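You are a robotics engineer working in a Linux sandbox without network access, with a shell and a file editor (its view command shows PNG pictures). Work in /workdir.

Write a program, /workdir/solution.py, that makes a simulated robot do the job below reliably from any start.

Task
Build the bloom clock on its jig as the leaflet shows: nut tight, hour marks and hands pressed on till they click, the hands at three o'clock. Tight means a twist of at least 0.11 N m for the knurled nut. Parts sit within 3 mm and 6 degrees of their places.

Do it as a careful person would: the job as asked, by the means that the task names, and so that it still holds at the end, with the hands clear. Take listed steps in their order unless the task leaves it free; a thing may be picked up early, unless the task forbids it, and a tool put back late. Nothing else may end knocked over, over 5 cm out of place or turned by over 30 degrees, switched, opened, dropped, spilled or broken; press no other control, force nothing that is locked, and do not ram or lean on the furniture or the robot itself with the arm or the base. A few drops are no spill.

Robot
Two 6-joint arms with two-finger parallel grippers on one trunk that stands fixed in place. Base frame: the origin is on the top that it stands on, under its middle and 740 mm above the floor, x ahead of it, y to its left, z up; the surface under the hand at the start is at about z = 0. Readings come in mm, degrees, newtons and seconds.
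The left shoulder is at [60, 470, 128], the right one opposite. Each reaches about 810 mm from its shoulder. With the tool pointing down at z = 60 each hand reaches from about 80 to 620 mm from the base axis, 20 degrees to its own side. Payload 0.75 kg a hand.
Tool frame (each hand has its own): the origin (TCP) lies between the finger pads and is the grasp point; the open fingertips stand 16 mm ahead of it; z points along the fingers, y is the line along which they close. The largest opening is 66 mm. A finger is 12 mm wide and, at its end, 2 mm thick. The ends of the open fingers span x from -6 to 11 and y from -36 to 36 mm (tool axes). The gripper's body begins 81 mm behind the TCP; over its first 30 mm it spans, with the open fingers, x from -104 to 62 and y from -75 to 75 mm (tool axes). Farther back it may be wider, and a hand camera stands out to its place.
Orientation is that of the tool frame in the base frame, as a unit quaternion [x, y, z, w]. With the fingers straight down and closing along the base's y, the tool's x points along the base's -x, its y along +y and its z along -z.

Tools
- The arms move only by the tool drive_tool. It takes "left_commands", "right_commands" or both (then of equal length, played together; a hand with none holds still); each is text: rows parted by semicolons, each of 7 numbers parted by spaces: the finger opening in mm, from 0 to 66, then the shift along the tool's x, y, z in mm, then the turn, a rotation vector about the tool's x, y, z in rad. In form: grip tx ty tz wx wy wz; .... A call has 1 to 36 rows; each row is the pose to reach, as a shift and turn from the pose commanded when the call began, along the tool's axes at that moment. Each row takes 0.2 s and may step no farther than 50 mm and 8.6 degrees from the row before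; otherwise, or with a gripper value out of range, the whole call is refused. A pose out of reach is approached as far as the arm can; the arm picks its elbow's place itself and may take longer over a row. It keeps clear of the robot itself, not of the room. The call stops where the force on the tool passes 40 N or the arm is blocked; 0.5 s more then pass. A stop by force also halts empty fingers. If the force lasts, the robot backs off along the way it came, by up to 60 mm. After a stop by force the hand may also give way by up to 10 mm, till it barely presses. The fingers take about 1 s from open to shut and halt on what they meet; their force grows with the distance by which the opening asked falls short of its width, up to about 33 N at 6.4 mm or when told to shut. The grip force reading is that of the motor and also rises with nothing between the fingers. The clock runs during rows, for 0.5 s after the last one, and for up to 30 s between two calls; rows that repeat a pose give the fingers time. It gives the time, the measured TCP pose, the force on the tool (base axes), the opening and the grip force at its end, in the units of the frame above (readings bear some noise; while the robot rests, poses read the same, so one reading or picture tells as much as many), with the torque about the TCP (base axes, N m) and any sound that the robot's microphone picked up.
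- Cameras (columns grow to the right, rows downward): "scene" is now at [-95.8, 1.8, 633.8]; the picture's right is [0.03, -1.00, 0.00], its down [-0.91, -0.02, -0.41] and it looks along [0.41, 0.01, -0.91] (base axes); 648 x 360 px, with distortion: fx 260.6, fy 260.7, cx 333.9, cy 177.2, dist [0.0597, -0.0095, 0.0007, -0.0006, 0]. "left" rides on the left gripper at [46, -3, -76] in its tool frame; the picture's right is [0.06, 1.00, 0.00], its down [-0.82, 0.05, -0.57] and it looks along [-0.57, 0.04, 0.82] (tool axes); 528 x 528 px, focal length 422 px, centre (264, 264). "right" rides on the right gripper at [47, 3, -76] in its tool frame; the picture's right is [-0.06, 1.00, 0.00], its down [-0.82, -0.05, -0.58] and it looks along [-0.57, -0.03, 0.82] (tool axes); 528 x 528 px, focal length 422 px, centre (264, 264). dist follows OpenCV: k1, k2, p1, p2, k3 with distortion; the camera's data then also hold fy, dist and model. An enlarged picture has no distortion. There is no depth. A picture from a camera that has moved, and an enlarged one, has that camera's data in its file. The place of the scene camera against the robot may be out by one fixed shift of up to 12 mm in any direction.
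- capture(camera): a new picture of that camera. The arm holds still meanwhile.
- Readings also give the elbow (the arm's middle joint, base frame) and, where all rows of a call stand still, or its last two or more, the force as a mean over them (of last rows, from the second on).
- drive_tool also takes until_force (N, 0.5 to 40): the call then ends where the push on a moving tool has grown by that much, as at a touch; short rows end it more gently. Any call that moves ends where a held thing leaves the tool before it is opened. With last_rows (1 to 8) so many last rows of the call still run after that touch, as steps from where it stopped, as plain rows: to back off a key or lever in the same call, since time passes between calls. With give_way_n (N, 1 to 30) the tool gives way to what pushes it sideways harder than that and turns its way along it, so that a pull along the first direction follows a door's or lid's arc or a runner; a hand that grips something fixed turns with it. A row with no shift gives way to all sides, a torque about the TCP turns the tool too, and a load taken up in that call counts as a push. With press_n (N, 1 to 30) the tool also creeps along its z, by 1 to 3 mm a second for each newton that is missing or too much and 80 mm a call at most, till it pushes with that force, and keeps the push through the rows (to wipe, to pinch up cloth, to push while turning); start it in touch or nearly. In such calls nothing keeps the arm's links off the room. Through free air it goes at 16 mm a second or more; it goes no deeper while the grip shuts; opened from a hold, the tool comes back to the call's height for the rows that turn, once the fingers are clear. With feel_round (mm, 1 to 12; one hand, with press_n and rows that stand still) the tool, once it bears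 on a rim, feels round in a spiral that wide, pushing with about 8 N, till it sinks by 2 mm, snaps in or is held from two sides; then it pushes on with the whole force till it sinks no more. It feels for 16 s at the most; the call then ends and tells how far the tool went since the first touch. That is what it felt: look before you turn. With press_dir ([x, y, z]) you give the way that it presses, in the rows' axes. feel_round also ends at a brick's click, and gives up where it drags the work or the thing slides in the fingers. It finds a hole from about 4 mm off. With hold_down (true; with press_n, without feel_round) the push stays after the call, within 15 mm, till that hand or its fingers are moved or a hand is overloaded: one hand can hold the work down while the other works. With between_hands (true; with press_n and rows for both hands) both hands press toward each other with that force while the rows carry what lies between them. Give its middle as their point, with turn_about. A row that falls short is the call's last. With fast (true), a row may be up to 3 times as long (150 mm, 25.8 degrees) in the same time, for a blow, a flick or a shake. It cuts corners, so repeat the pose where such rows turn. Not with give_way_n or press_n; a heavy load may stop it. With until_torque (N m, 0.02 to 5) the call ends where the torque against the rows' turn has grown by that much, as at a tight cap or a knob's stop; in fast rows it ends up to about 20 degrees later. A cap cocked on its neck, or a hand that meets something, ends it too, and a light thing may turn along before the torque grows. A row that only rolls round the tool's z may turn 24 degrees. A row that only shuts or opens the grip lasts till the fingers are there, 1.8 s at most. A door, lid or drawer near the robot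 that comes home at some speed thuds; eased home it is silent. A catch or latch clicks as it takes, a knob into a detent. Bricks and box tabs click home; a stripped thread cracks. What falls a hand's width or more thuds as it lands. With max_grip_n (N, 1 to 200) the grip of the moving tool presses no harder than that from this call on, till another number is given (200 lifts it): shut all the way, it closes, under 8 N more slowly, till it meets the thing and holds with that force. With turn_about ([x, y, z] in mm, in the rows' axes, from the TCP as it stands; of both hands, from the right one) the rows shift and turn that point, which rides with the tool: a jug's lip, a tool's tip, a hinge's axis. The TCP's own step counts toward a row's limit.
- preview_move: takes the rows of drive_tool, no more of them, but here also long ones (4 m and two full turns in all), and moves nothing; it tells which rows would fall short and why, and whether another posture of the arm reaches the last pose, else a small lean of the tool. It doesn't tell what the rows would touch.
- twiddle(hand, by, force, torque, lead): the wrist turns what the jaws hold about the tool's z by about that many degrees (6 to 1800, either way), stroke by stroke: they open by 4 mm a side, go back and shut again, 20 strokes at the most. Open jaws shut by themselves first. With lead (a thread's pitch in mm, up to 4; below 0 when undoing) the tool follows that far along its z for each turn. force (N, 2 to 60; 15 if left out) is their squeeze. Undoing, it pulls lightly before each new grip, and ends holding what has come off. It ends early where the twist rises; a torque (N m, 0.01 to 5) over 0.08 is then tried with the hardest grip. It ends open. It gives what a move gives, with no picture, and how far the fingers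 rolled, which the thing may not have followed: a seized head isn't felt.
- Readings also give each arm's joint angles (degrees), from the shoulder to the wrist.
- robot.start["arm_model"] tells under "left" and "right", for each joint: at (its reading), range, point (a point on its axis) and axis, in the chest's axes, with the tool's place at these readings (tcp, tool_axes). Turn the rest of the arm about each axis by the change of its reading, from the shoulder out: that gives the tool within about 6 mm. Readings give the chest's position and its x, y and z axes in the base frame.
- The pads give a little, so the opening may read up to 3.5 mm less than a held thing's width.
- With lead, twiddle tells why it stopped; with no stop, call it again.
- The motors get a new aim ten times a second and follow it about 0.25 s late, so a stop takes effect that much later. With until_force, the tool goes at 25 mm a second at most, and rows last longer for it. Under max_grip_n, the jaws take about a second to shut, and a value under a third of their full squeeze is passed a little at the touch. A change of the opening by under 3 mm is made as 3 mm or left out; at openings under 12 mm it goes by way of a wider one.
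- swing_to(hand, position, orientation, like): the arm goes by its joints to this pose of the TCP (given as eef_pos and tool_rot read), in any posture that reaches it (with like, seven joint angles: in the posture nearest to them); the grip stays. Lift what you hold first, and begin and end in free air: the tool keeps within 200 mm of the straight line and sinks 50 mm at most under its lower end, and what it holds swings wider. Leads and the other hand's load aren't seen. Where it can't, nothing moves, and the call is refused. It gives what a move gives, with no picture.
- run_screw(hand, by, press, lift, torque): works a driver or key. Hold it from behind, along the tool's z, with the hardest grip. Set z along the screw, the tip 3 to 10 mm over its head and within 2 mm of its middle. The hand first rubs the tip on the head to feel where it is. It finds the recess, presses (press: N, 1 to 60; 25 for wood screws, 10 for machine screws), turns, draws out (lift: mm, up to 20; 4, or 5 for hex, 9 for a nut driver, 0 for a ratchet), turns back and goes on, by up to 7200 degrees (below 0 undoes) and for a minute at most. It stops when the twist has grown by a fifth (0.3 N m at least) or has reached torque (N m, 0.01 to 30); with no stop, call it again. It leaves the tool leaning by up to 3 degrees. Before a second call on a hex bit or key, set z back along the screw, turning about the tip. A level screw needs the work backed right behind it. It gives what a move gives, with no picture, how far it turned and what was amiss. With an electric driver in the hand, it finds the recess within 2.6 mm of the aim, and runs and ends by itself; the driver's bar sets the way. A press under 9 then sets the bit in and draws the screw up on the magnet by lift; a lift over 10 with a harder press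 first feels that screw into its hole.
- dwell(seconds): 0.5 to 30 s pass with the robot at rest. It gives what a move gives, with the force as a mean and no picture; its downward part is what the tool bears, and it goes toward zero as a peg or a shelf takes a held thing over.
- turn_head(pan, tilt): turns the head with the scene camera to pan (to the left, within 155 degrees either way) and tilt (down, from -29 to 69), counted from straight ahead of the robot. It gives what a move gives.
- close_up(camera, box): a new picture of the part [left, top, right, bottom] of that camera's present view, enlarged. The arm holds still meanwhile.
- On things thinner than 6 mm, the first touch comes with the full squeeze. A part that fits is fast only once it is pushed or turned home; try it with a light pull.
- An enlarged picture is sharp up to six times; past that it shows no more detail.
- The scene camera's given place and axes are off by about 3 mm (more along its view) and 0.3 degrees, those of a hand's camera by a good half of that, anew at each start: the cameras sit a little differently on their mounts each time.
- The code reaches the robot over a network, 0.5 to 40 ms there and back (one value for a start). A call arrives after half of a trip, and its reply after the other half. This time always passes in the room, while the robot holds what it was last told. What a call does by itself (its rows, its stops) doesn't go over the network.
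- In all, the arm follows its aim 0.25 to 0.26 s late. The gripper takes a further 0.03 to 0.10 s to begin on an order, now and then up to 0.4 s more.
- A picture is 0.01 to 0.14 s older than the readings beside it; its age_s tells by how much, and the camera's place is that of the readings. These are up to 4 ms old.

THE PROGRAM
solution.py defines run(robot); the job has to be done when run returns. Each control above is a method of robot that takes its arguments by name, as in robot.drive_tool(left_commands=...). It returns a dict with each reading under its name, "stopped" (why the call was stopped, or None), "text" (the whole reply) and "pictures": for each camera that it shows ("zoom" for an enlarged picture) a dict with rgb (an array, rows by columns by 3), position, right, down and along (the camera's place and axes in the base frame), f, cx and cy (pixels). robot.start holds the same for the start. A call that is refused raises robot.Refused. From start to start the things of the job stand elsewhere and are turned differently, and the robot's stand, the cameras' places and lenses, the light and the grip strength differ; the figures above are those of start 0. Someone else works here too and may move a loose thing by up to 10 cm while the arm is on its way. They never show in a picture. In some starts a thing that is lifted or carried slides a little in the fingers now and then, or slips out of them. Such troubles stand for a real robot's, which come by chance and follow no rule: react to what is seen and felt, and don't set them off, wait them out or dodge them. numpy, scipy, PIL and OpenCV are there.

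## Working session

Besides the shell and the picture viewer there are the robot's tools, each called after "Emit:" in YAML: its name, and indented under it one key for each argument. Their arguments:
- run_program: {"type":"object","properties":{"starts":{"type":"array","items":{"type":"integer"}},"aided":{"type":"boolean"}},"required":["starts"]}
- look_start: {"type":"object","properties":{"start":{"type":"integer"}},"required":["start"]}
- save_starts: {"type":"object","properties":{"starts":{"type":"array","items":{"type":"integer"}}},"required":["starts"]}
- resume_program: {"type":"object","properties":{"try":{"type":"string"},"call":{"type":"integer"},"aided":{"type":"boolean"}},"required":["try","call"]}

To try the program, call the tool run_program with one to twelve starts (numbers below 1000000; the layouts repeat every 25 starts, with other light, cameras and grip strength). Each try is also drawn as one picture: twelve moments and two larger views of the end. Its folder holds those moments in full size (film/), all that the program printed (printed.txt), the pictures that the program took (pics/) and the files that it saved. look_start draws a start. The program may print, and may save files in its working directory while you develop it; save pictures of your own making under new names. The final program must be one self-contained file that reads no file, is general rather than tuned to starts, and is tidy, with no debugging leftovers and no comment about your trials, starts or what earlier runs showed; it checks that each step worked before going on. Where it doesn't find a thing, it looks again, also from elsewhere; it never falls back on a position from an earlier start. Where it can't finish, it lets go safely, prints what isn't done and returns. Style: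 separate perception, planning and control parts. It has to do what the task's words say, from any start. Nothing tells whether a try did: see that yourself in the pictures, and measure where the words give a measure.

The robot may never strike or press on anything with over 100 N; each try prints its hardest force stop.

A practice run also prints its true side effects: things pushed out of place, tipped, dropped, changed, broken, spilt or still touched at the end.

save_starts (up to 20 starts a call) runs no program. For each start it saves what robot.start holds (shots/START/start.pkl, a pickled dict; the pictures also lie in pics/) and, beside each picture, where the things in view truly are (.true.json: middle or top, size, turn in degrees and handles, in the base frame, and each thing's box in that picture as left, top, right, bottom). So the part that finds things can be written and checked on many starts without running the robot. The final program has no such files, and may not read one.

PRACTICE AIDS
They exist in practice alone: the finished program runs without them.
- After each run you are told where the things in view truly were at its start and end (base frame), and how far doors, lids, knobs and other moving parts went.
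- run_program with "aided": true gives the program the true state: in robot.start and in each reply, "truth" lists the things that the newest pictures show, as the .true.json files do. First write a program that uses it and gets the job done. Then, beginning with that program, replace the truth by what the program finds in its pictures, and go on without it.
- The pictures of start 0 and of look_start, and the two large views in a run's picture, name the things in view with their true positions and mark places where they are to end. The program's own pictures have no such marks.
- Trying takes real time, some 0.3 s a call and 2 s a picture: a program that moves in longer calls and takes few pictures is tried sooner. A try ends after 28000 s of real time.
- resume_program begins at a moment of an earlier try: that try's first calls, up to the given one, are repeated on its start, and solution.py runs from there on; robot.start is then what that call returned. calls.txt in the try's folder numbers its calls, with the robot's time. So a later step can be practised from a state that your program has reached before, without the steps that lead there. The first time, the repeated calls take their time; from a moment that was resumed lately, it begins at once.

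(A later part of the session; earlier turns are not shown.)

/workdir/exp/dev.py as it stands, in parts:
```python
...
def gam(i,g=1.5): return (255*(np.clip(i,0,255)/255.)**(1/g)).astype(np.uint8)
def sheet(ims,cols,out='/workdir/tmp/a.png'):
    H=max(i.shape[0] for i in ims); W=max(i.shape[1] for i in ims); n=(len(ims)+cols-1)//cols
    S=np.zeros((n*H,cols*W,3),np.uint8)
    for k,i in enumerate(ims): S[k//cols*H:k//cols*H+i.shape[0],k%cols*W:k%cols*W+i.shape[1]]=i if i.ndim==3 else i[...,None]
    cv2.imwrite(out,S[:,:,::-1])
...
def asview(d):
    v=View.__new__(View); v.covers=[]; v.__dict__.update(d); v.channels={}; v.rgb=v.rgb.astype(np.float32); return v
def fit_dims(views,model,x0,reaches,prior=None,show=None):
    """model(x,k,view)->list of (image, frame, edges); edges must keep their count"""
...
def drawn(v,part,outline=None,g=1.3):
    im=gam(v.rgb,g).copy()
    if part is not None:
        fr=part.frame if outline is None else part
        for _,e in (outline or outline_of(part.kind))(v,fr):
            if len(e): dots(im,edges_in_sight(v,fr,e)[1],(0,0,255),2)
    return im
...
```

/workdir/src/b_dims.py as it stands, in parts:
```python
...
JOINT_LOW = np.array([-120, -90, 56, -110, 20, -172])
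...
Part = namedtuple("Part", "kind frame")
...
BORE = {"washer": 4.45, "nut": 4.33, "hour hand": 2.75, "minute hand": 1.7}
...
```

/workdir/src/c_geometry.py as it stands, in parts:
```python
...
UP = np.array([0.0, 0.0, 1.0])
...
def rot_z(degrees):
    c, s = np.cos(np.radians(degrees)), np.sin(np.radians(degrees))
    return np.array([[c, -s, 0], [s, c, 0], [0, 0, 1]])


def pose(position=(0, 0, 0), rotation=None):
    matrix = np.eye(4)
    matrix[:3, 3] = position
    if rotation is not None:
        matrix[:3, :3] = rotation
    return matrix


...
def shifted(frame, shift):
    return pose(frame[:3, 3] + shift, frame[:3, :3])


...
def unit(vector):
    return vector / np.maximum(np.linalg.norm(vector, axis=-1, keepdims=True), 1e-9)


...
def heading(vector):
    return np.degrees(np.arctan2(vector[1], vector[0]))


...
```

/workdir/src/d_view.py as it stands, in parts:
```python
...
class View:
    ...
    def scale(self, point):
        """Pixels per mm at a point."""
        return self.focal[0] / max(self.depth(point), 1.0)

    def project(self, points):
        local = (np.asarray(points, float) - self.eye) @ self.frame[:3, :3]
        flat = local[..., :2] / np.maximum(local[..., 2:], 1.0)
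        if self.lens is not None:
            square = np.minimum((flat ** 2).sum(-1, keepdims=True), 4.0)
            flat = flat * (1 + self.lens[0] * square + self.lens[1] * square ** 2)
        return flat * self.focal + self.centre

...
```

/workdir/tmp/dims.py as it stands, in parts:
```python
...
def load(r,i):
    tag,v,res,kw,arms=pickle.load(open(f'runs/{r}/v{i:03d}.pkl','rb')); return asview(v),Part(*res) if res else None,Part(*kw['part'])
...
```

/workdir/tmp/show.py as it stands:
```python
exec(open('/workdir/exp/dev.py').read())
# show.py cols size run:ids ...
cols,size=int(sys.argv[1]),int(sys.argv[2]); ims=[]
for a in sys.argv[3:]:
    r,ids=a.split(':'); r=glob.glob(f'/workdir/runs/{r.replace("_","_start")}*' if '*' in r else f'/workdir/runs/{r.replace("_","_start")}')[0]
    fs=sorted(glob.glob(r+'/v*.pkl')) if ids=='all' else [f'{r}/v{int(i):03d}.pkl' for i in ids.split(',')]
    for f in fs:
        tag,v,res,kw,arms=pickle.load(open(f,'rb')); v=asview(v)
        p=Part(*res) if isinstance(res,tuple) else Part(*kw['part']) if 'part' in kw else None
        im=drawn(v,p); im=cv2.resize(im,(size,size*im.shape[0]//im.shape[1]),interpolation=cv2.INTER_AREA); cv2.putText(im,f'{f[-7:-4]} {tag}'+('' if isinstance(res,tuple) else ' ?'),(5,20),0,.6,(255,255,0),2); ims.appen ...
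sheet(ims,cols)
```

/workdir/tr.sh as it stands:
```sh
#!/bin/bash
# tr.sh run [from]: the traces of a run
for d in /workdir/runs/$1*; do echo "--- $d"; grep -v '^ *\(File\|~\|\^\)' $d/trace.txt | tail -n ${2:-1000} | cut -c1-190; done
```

```bash
cd /workdir; ./tr.sh 035; grep '\[.[a-z]' runs/035_start0/drive.txt | cut -c1-260;  python3 tmp/show.py 4 400 035_0:all
```

```text
--- /workdir/runs/035_start0
 75 t=505 face p=[309.54 -56.64  65.  ] yaw=1.52 m=[310.59 -57.9   40.  ]
== checkpoint measuring the face call 341 t=506.2
 76 t=511 examine hour hand [ 135.51 -306.44    0.  ] tilt 0.0 ([(0.91, 'ho', 0), (0.9, 'ho', 0), (0.91, 'ho', 0), (0.9, 'ho', 0)], 1.0) d=[-0.3  -1.23  0.  ] [0.   0.   0.36]
 77 t=515 hover hour hand [ 135.43 -306.5     0.  ] tilt 0.0 ([(0.88, 'ho', 0)], 0.99) d=[-0.08 -0.06  0.  ] [0.   0.   0.59]
 78 t=518 settle ok=1.0 secs=1.1 miss=[-0.11  0.1  -0.1 ]
 79 t=519 gripped opening=12.8 off=[ 0.14 -0.03 -0.1 ]
 80 t=521 held hour hand [ 134.48 -308.19   24.49] tilt 1.4 ([(1.0, 'ho', 1)], 0.99) d=[-0.33  0.43 -1.16] [ 0.91  0.66 -0.37]
 81 t=530 held hour hand [329.92 -57.6  103.93] tilt 4.0 ([(0.75, 'ho', 4)], 0.72) d=[ 1.7  -0.04 -0.67] [ 3.74 -1.56 -1.17]
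 82 t=530 shaft movement [309.47 -56.77  40.  ] tilt 0.0 ([(0.75, 'ho', 4)], 0.72) d=[-1.12  1.14  0.  ] [0. 0. 0.] share=0.66
 83 t=534 settle ok=1.0 secs=2.2 miss=[ 0.19  0.24 -3.58]
 84 t=539 settle ok=1.0 secs=3.3 miss=[-0.22 -0.45 -3.49]
 85 t=541 sunk off=[0.29 0.06 4.69]
 86 t=542 sunk off=[ 0.13 -0.57 -1.09]
 87 t=545 push force=10.0 F=[-3.1 -3.7  3.7] p=[309.58 -57.27  73.39]
 88 t=545 pushed off=[ 0.11 -0.5  -1.61]
 89 t=547 push force=15.0 F=[ -5.8 -10.4   1. ] p=[309.68 -57.15  72.29]
 90 t=547 pushed off=[ 0.21 -0.38 -2.71]
 91 t=551 left hour hand [309.02 -56.94  75.  ] tilt 0.0 ([(0.62, 'ho', 0)], 0.69) d=[-0.45 -0.17  0.  ] [ 0.    0.   -0.43]
== checkpoint hour hand call 385 t=552.1
 92 t=560 examine minute hand [ 206.36 -408.02    0.  ] tilt 0.0 ([(0.95, 'mi', 0), (0.95, 'mi', 0), (0.95, 'mi', 0), (0.95, 'mi', 0)], 1.0) d=[-0.07 -0.    0.  ] [0.   0.   0.33]
 93 t=562 hover minute hand [ 206.37 -408.05    0.  ] tilt 0.0 ([(0.96, 'mi', 0)], 0.99) d=[ 0.01 -0.03  0.  ] [0.   0.   0.39]
 94 t=567 settle ok=1.0 secs=2.2 miss=[ 0.07  0.24 -0.16]
 95 t=568 gripped opening=12.6 off=[ 0.15 -0.2  -0.16]
 96 t=570 held minute hand [ 206.72 -407.75   25.7 ] tilt 1.3 ([(0.98, 'mi', 1)], 0.97) d=[ 0.63 -0.05 -1.88] [-1.3  -0.26  0.03]
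 97 t=574 TROUBLE why=an arm was stopped: stopped in row 10 (right hand): the arm was blocked (upper arm on something outside); the commanded pose is now the measured one
 98 t=577 held minute hand [312.84 -39.44 104.39] tilt 0.5 ([(1.0, 'mi', 1)], 0.99) d=[-0.06 -0.12  0.23] [-0.16  0.43 -0.45]
 99 t=577 shaft movement [309.65 -55.35  40.  ] tilt 0.0 ([(1.0, 'mi', 1)], 0.99) d=[0.19 1.41 0.  ] [0. 0. 0.] share=0.29
100 t=577 TROUBLE why=the movement's shaft is not to be seen
101 t=579 held minute hand [313.83 -39.64 103.68] tilt 1.2 ([(1.0, 'mi', 1)], 0.99) d=[-0.09  0.01  0.03] [ 0.63  1.08 -0.19]
102 t=579 shaft movement [306.8  -52.97  40.  ] tilt 0.0 ([(1.0, 'mi', 1)], 0.99) d=[-2.66  3.8   0.  ] [0. 0. 0.] share=0.26
103 t=579 TROUBLE why=the movement's shaft is not to be seen
515.1 r n=14 [ 134.61 -304.94   44.75] q=[ 65.6 -20.7 148.3  -0.8  53.  -58.6] F=[ 8.7  9.8 -3.1] op=25.6 gf=0.0  ['the right upper arm leant on something, up to 33 N', 'hardest press of base, trunk or arm so far: 33 N']
517.1 r n=7 [ 133.27 -304.58   21.86] q=[ 66.1 -17.1 151.1  -1.   45.8 -59.2] F=[ 0.9 -2.4 -2.4] op=25.6 gf=0.0  ['the right upper arm leant on something, up to 33 N', 'hardest press of base, trunk or arm so far: 33 N']
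518.2 r n=3 [ 133.52 -303.74   18.68] q=[ 66.1 -16.1 151.   -1.   45.1 -59.1] F=[-1.  -1.5 -1.3] op=25.6 gf=0.0  ['hardest press of base, trunk or arm so far: 33 N']
519.3 r n=2 [ 133.52 -303.74   18.68] q=[ 66.1 -16.1 151.   -1.   45.1 -59.1] F=[0.6 0.7 0.3] op=12.8 gf=33.4  ['hardest press of base, trunk or arm so far: 33 N']
521.4 r n=8 [ 132.99 -305.64   44.31] q=[ 66.1 -20.8 148.4  -0.9  53.1 -59.1] F=[ 3.4  2.1 -6.8] op=12.8 gf=32.8  ['the right upper arm leant on something, up to 39 N', 'hardest press of base, trunk or arm so far: 39 N']
529.5 r n=36 [331.36 -57.3  124.39] q=[56.6 30.2 65.3  0.1 85.3 54.8] F=[ 2.8  1.9 -0.6] op=12.6 gf=33.5  ['the right upper arm leant on something, up to 29 N', 'hardest press of base, trunk or arm so far: 39 N']
531.6 r n=7 [311.94 -57.33 113.57] q=[56.9 28.8 69.9  3.9 82.9 53.3] F=[-2.8 -4.7 -4.1] op=12.6 gf=32.6  ['hardest press of base, trunk or arm so far: 39 N']
532.7 r n=3 [311.94 -57.34 113.77] q=[56.9 28.8 69.9  3.9 83.  53.3] F=[1.7 2.9 0.4] op=12.6 gf=33.0  ['hardest press of base, trunk or arm so far: 39 N']
533.8 r n=3 [312.05 -57.23 113.89] q=[56.8 28.8 69.8  4.1 83.  53.2] F=[ 0.8  1.2 -0.4] op=12.6 gf=33.3  ['hardest press of base, trunk or arm so far: 39 N']
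535.4 r n=5 [311.87 -57.32 107.07] q=[56.9 29.  70.9  4.  81.7 53.2] F=[ 0.2 -0.7 -2.2] op=12.6 gf=33.9  ['hardest press of base, trunk or arm so far: 39 N']
536.5 r n=3 [312.07 -57.02 107.19] q=[56.8 29.  70.9  4.  81.6 53.2] F=[2.2 4.2 1. ] op=12.6 gf=32.5  ['hardest press of base, trunk or arm so far: 39 N']
537.6 r n=3 [312.37 -56.52 107.11] q=[56.8 29.  70.9  4.  81.5 53.2] F=[3.3 5.4 1.4] op=12.6 gf=33.5  ['hardest press of base, trunk or arm so far: 39 N']
538.7 r n=3 [312.38 -56.62 107.11] q=[56.8 29.  70.9  4.  81.5 53.2] F=[ 0.3  0.8 -0.4] op=12.6 gf=33.5  ['hardest press of base, trunk or arm so far: 39 N']
540.9 r n=8 [312.57 -56.81 100.  ] q=[56.8 29.7 71.   4.  81.2 53.3] F=[-4.6 -6.2  4.9] op=12.6 gf=32.6  ['hardest press of base, trunk or arm so far: 39 N']
542.4 r n=5 [312.56 -57.23  94.2 ] q=[56.8 30.4 70.9  4.  81.3 53.2] F=[-5.1 -8.   0.1] op=12.6 gf=33.0  ['hardest press of base, trunk or arm so far: 39 N']
544.7 r n=9 [312.55 -57.12  93.68] q=[56.8 30.6 70.9  4.  81.4 53.2] F=[-3.1 -3.7  3.7] op=12.6 gf=33.2  ['hardest press of base, trunk or arm so far: 39 N']
547.1 r n=9 [312.65 -57.01  92.57] q=[56.8 30.6 70.9  4.  81.2 53.2] F=[ -5.8 -10.4   1. ] op=12.6 gf=32.7  ['heard: snap', 'hardest press of base, trunk or arm so far: 39 N']
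547.8 r n=1 [312.64 -56.81  92.58] q=[56.8 30.7 70.9  4.  81.3 53.2] F=[-3.7 -5.8 -4.6] op=12.6 gf=33.1  ['hardest press of base, trunk or arm so far: 39 N']
548.9 r n=2 [312.76 -56.71  92.8 ] q=[56.7 30.7 70.8  4.1 81.3 53.1] F=[-4.1 -6.1 -2.8] op=22.7 gf=0.0  ['hardest press of base, trunk or arm so far: 39 N']
551.0 r n=8 [315.21 -56.67 119.02] q=[56.6 30.  66.8  3.9 85.9 53.4] F=[4.8 6.9 1.6] op=22.7 gf=0.1  ['hardest press of base, trunk or arm so far: 39 N']
555.7 r n=15 [ 297.22 -378.3   300.26] q=[ 22.1 -18.1  94.1  -0.5 103.4  22.1] F=[4.4 1.4 3. ] op=22.7 gf=0.0  ['hardest press of base, trunk or arm so far: 39 N']
559.7 r n=10 [ 199.06 -413.16  100.94] q=[ 24.9 -24.  139.4  -1.6  78.8  -4.3] F=[4.3 0.3 1.3] op=49.8 gf=0.1  ['hardest press of base, trunk or arm so far: 39 N']
562.2 r n=7 [ 209.92 -406.74   47.07] q=[ 23.5 -26.1 151.4  -0.2  54.3   3.7] F=[6.  2.7 0.7] op=25.8 gf=0.0  ['hardest press of base, trunk or arm so far: 39 N']
564.4 r n=8 [ 210.02 -407.41   21.63] q=[ 23.5 -21.3 154.3  -0.6  46.6   3.5] F=[ 3.9  3.4 -2.9] op=25.8 gf=0.0  ['hardest press of base, trunk or arm so far: 39 N']
565.5 r n=3 [ 210.16 -406.82   18.75] q=[ 23.6 -20.5 154.4  -0.5  45.8   3.4] F=[-4.3 -2.  -0.5] op=25.8 gf=0.0  ['hardest press of base, trunk or arm so far: 39 N']
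566.6 r n=3 [ 209.63 -406.99   18.73] q=[ 23.7 -20.5 154.4  -0.6  46.    3.6] F=[ 1.4  0.9 -1.8] op=25.8 gf=0.1  ['hardest press of base, trunk or arm so far: 39 N']
567.9 r n=2 [ 209.63 -406.99   18.73] q=[ 23.7 -20.5 154.4  -0.6  46.    3.6] F=[ 2.5  0.9 -0.1] op=12.6 gf=32.8  ['hardest press of base, trunk or arm so far: 39 N']
570.0 r n=8 [ 209.37 -406.69   46.31] q=[ 23.8 -25.9 151.4  -0.4  54.3   3.7] F=[ 2.3  1.5 -3.3] op=12.6 gf=33.1  ['hardest press of base, trunk or arm so far: 39 N']
573.5 r n=25 [ 226.28 -395.75  181.74] q=[ 24.9 -33.1 128.2  -0.2  84.7   2.4] F=[-5.5 -4.5 -4.8] op=12.6 gf=32.8  ['hardest press of base, trunk or arm so far: 39 N', 'stops so far: 1']
577.1 r n=15 [313.6  -37.03 124.83] q=[ 59.4  30.6  64.6   0.2  83.9 -17.3] F=[-3.5 -7.3 -4. ] op=12.6 gf=33.1  ['hardest press of base, trunk or arm so far: 39 N', 'stops so far: 1']
578.8 r n=5 [314.48 -37.22 124.09] q=[ 59.5  30.6  64.8  -0.3  83.5 -17.6] F=[4.  4.8 0.9] op=12.6 gf=33.0  ['hardest press of base, trunk or arm so far: 39 N', 'stops so far: 1']
```

View /workdir/tmp/a.png

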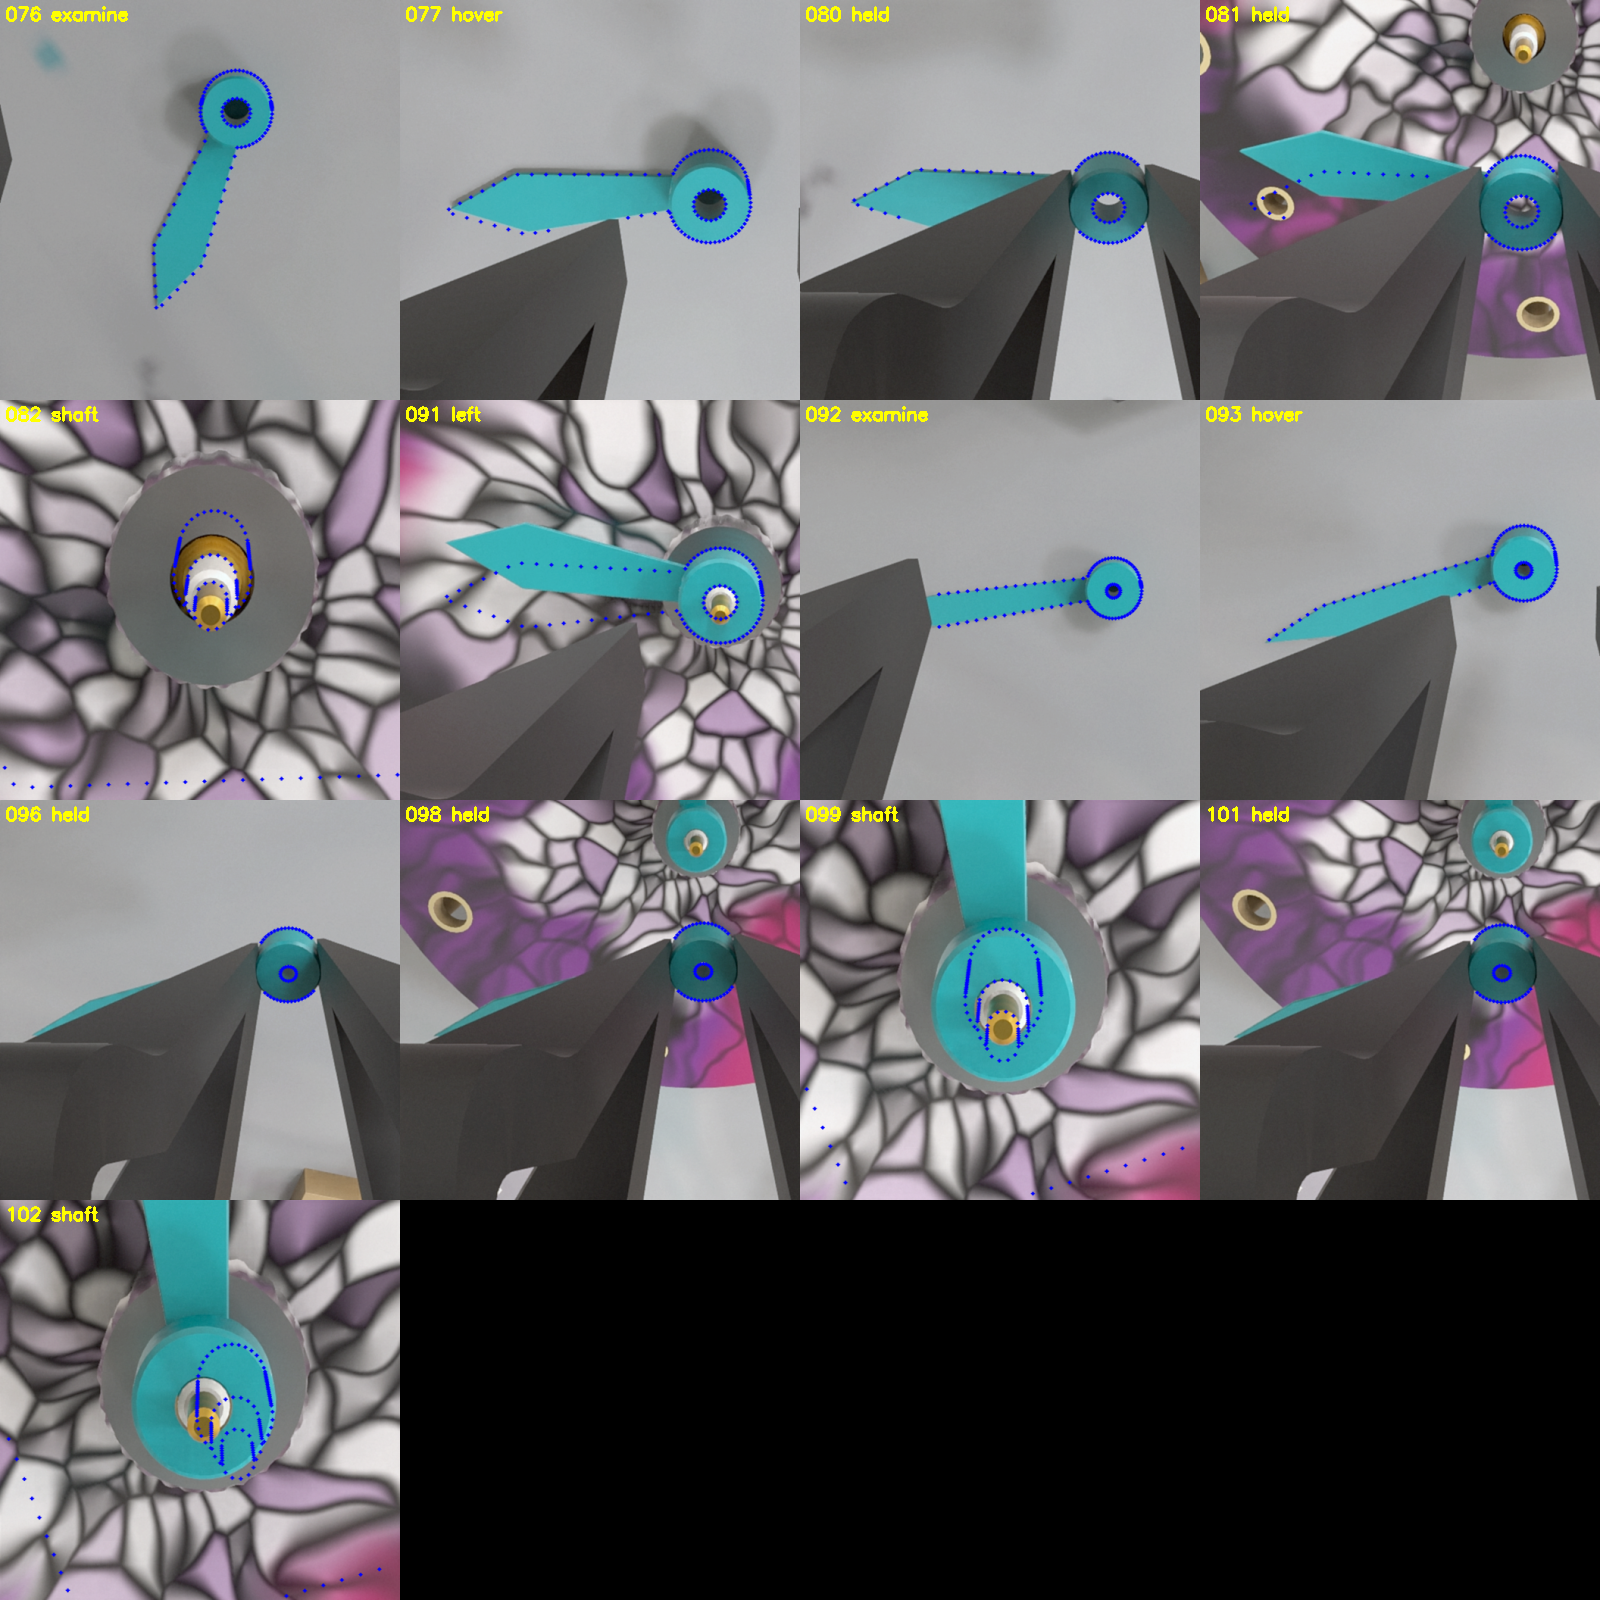

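```bash
cd /workdir
cat > tmp/t.py <<'E'
exec(open('/workdir/exp/dev.py').read())
ims=[]
for r,n in (('035',76),('035',77),('035',92),('035',93)):
    tag,v,res,kw,arms=pickle.load(open(f'runs/{r}_start0/v{n:03d}.pkl','rb')); v=asview(v); f=res[1]; kind=res[0]
    d=unit((v.eye-f[:3,3])*[1,1,0]); fr=pose([0,0,0],rot_z(heading(d)))
    def arc(R,h,a0,a1,n=16):
        a=np.radians(np.linspace(a0,a1,n)); return np.stack([np.c_[R*np.cos(a),R*np.sin(a),0*a+h],np.c_[-np.sin(a),np.cos(a),0*a]],1)
    def model(x,k,v):
        F=shifted(fr,[x[0],x[1],0]); return [(v.rgb,F,arc(x[2],8,100,260)),(v.rgb,F,arc(x[3],8,-60,60)),(v.rgb,F,arc(x[4],8,-60,60)),(v.rgb,F,arc(x[4],8,120,240)),(v.rgb,F,arc(x[5],0,-50,50)),(v.rgb,F,arc(x[6],7.5,85,95,4)),(v.rgb,F,arc(x[6],7.5,265,275,4))]
    x,e=fit_dims([v],model,[*f[:2,3],6.8,6.7,BORE[kind],7,7],(0.7,0.4,.3)); print(n,kind,x,e, f[:2,3])
    c=v.project(f[:3,3]+5*UP).astype(int); s=int(v.scale(f[:3,3])*11); im=gam(v.rgb,1.2)
    ims.append(cv2.resize(im[c[1]-s:c[1]+s,c[0]-s:c[0]+s],(400,400),interpolation=cv2.INTER_CUBIC))
for n in (80,96,99,91):
    tag,v,res,kw,arms=pickle.load(open(f'runs/035_start0/v{n:03d}.pkl','rb')); v=asview(v); f=res[1]
    c=v.project(f[:3,3]+(5 if n!=99 else 42)*UP).astype(int); s=int(v.scale(f[:3,3])*11); im=drawn(v,Part(*res),g=1.2) if n!=99 else gam(v.rgb,1.2)
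    ims.append(cv2.resize(im[c[1]-s:c[1]+s,c[0]-s:c[0]+s],(400,400),interpolation=cv2.INTER_CUBIC))
sheet(ims,4)
E
python3 tmp/t.py; grep -o '"name": "[a-z]* hand[^}]*' shots/0/pics/*.true.json | cut -c1-220
```

```text
76 hour hand [ 135.51 -306.46    6.86    6.53    2.7     6.97    6.97] 0.012641241222802706 [ 135.51 -306.44]
77 hour hand [ 135.42 -306.54    6.74    6.53    2.69    6.91    6.99] 0.008468854435209588 [ 135.43 -306.5 ]
92 minute hand [ 206.38 -408.01    6.83    6.55    1.65    6.97    7.02] 0.008848761205599784 [ 206.36 -408.02]
93 minute hand [ 206.39 -408.03    6.77    6.53    1.68    6.94    6.97] 0.010187814539101402 [ 206.37 -408.05]
shots/0/pics/000_left.true.json:"name": "hour hand", "centre": [148.0, -296.0, 4.0], "size": [54.0, 14.0, 8.0], "yaw": 35.0, "tilt": 0, "foot_top_z": [0.0, 8.0]
shots/0/pics/000_right.true.json:"name": "hour hand", "centre": [148.0, -296.0, 4.0], "size": [54.0, 14.0, 8.0], "yaw": 35.0, "tilt": 0, "foot_top_z": [0.0, 8.0]
shots/0/pics/000_scene.true.json:"name": "hour hand", "centre": [148.0, -296.0, 4.0], "size": [54.0, 14.0, 8.0], "yaw": 35.0, "tilt": 0, "foot_top_z": [0.0, 8.0], "box": [447, 184, 464, 201]
```

View /workdir/tmp/a.png

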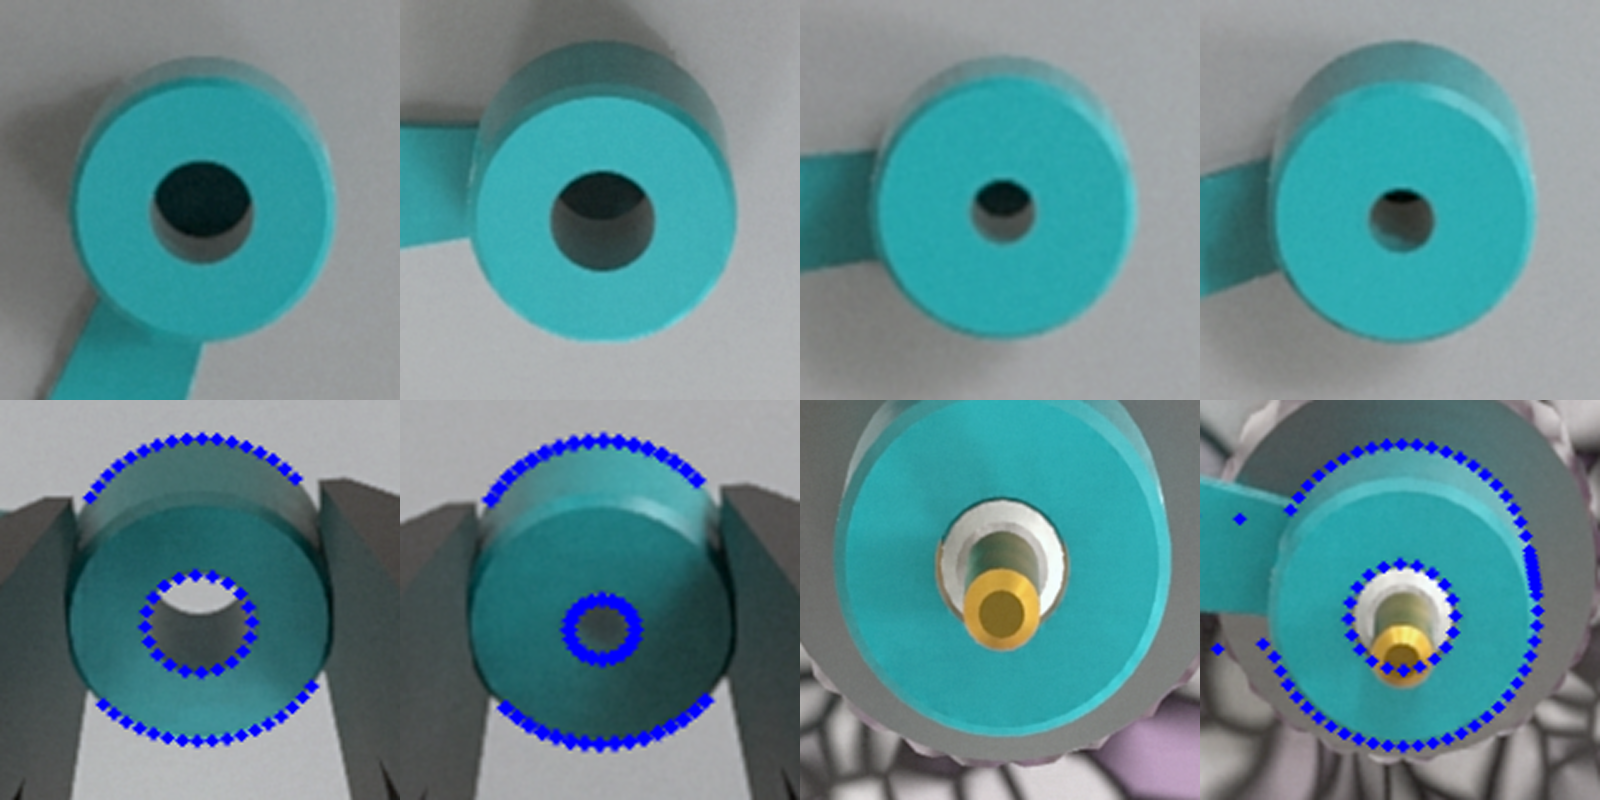

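```bash
cd /workdir && ls && wc -l src/*.py
```

```text
__pycache__
build.sh
ckpt
exp
pics
runs
sheet.py
shots
solution.py
src
start0
sub.py
tmp
tr.sh
    15 src/a_head.py
    83 src/b_dims.py
   159 src/c_geometry.py
   180 src/d_view.py
   118 src/d_zedges.py
    98 src/e_face.py
   145 src/f_survey.py
   141 src/g_close.py
    69 src/j_calibration.py
   149 src/k_bench.py
   152 src/l_plan.py
   114 src/l_transfer.py
    44 src/l_zface.py
   192 src/m_arm.py
    56 src/n_cameras.py
   110 src/p_rig.py
   157 src/q_hand.py
    79 src/r_pair.py
   134 src/s_job.py
  2195 total
```

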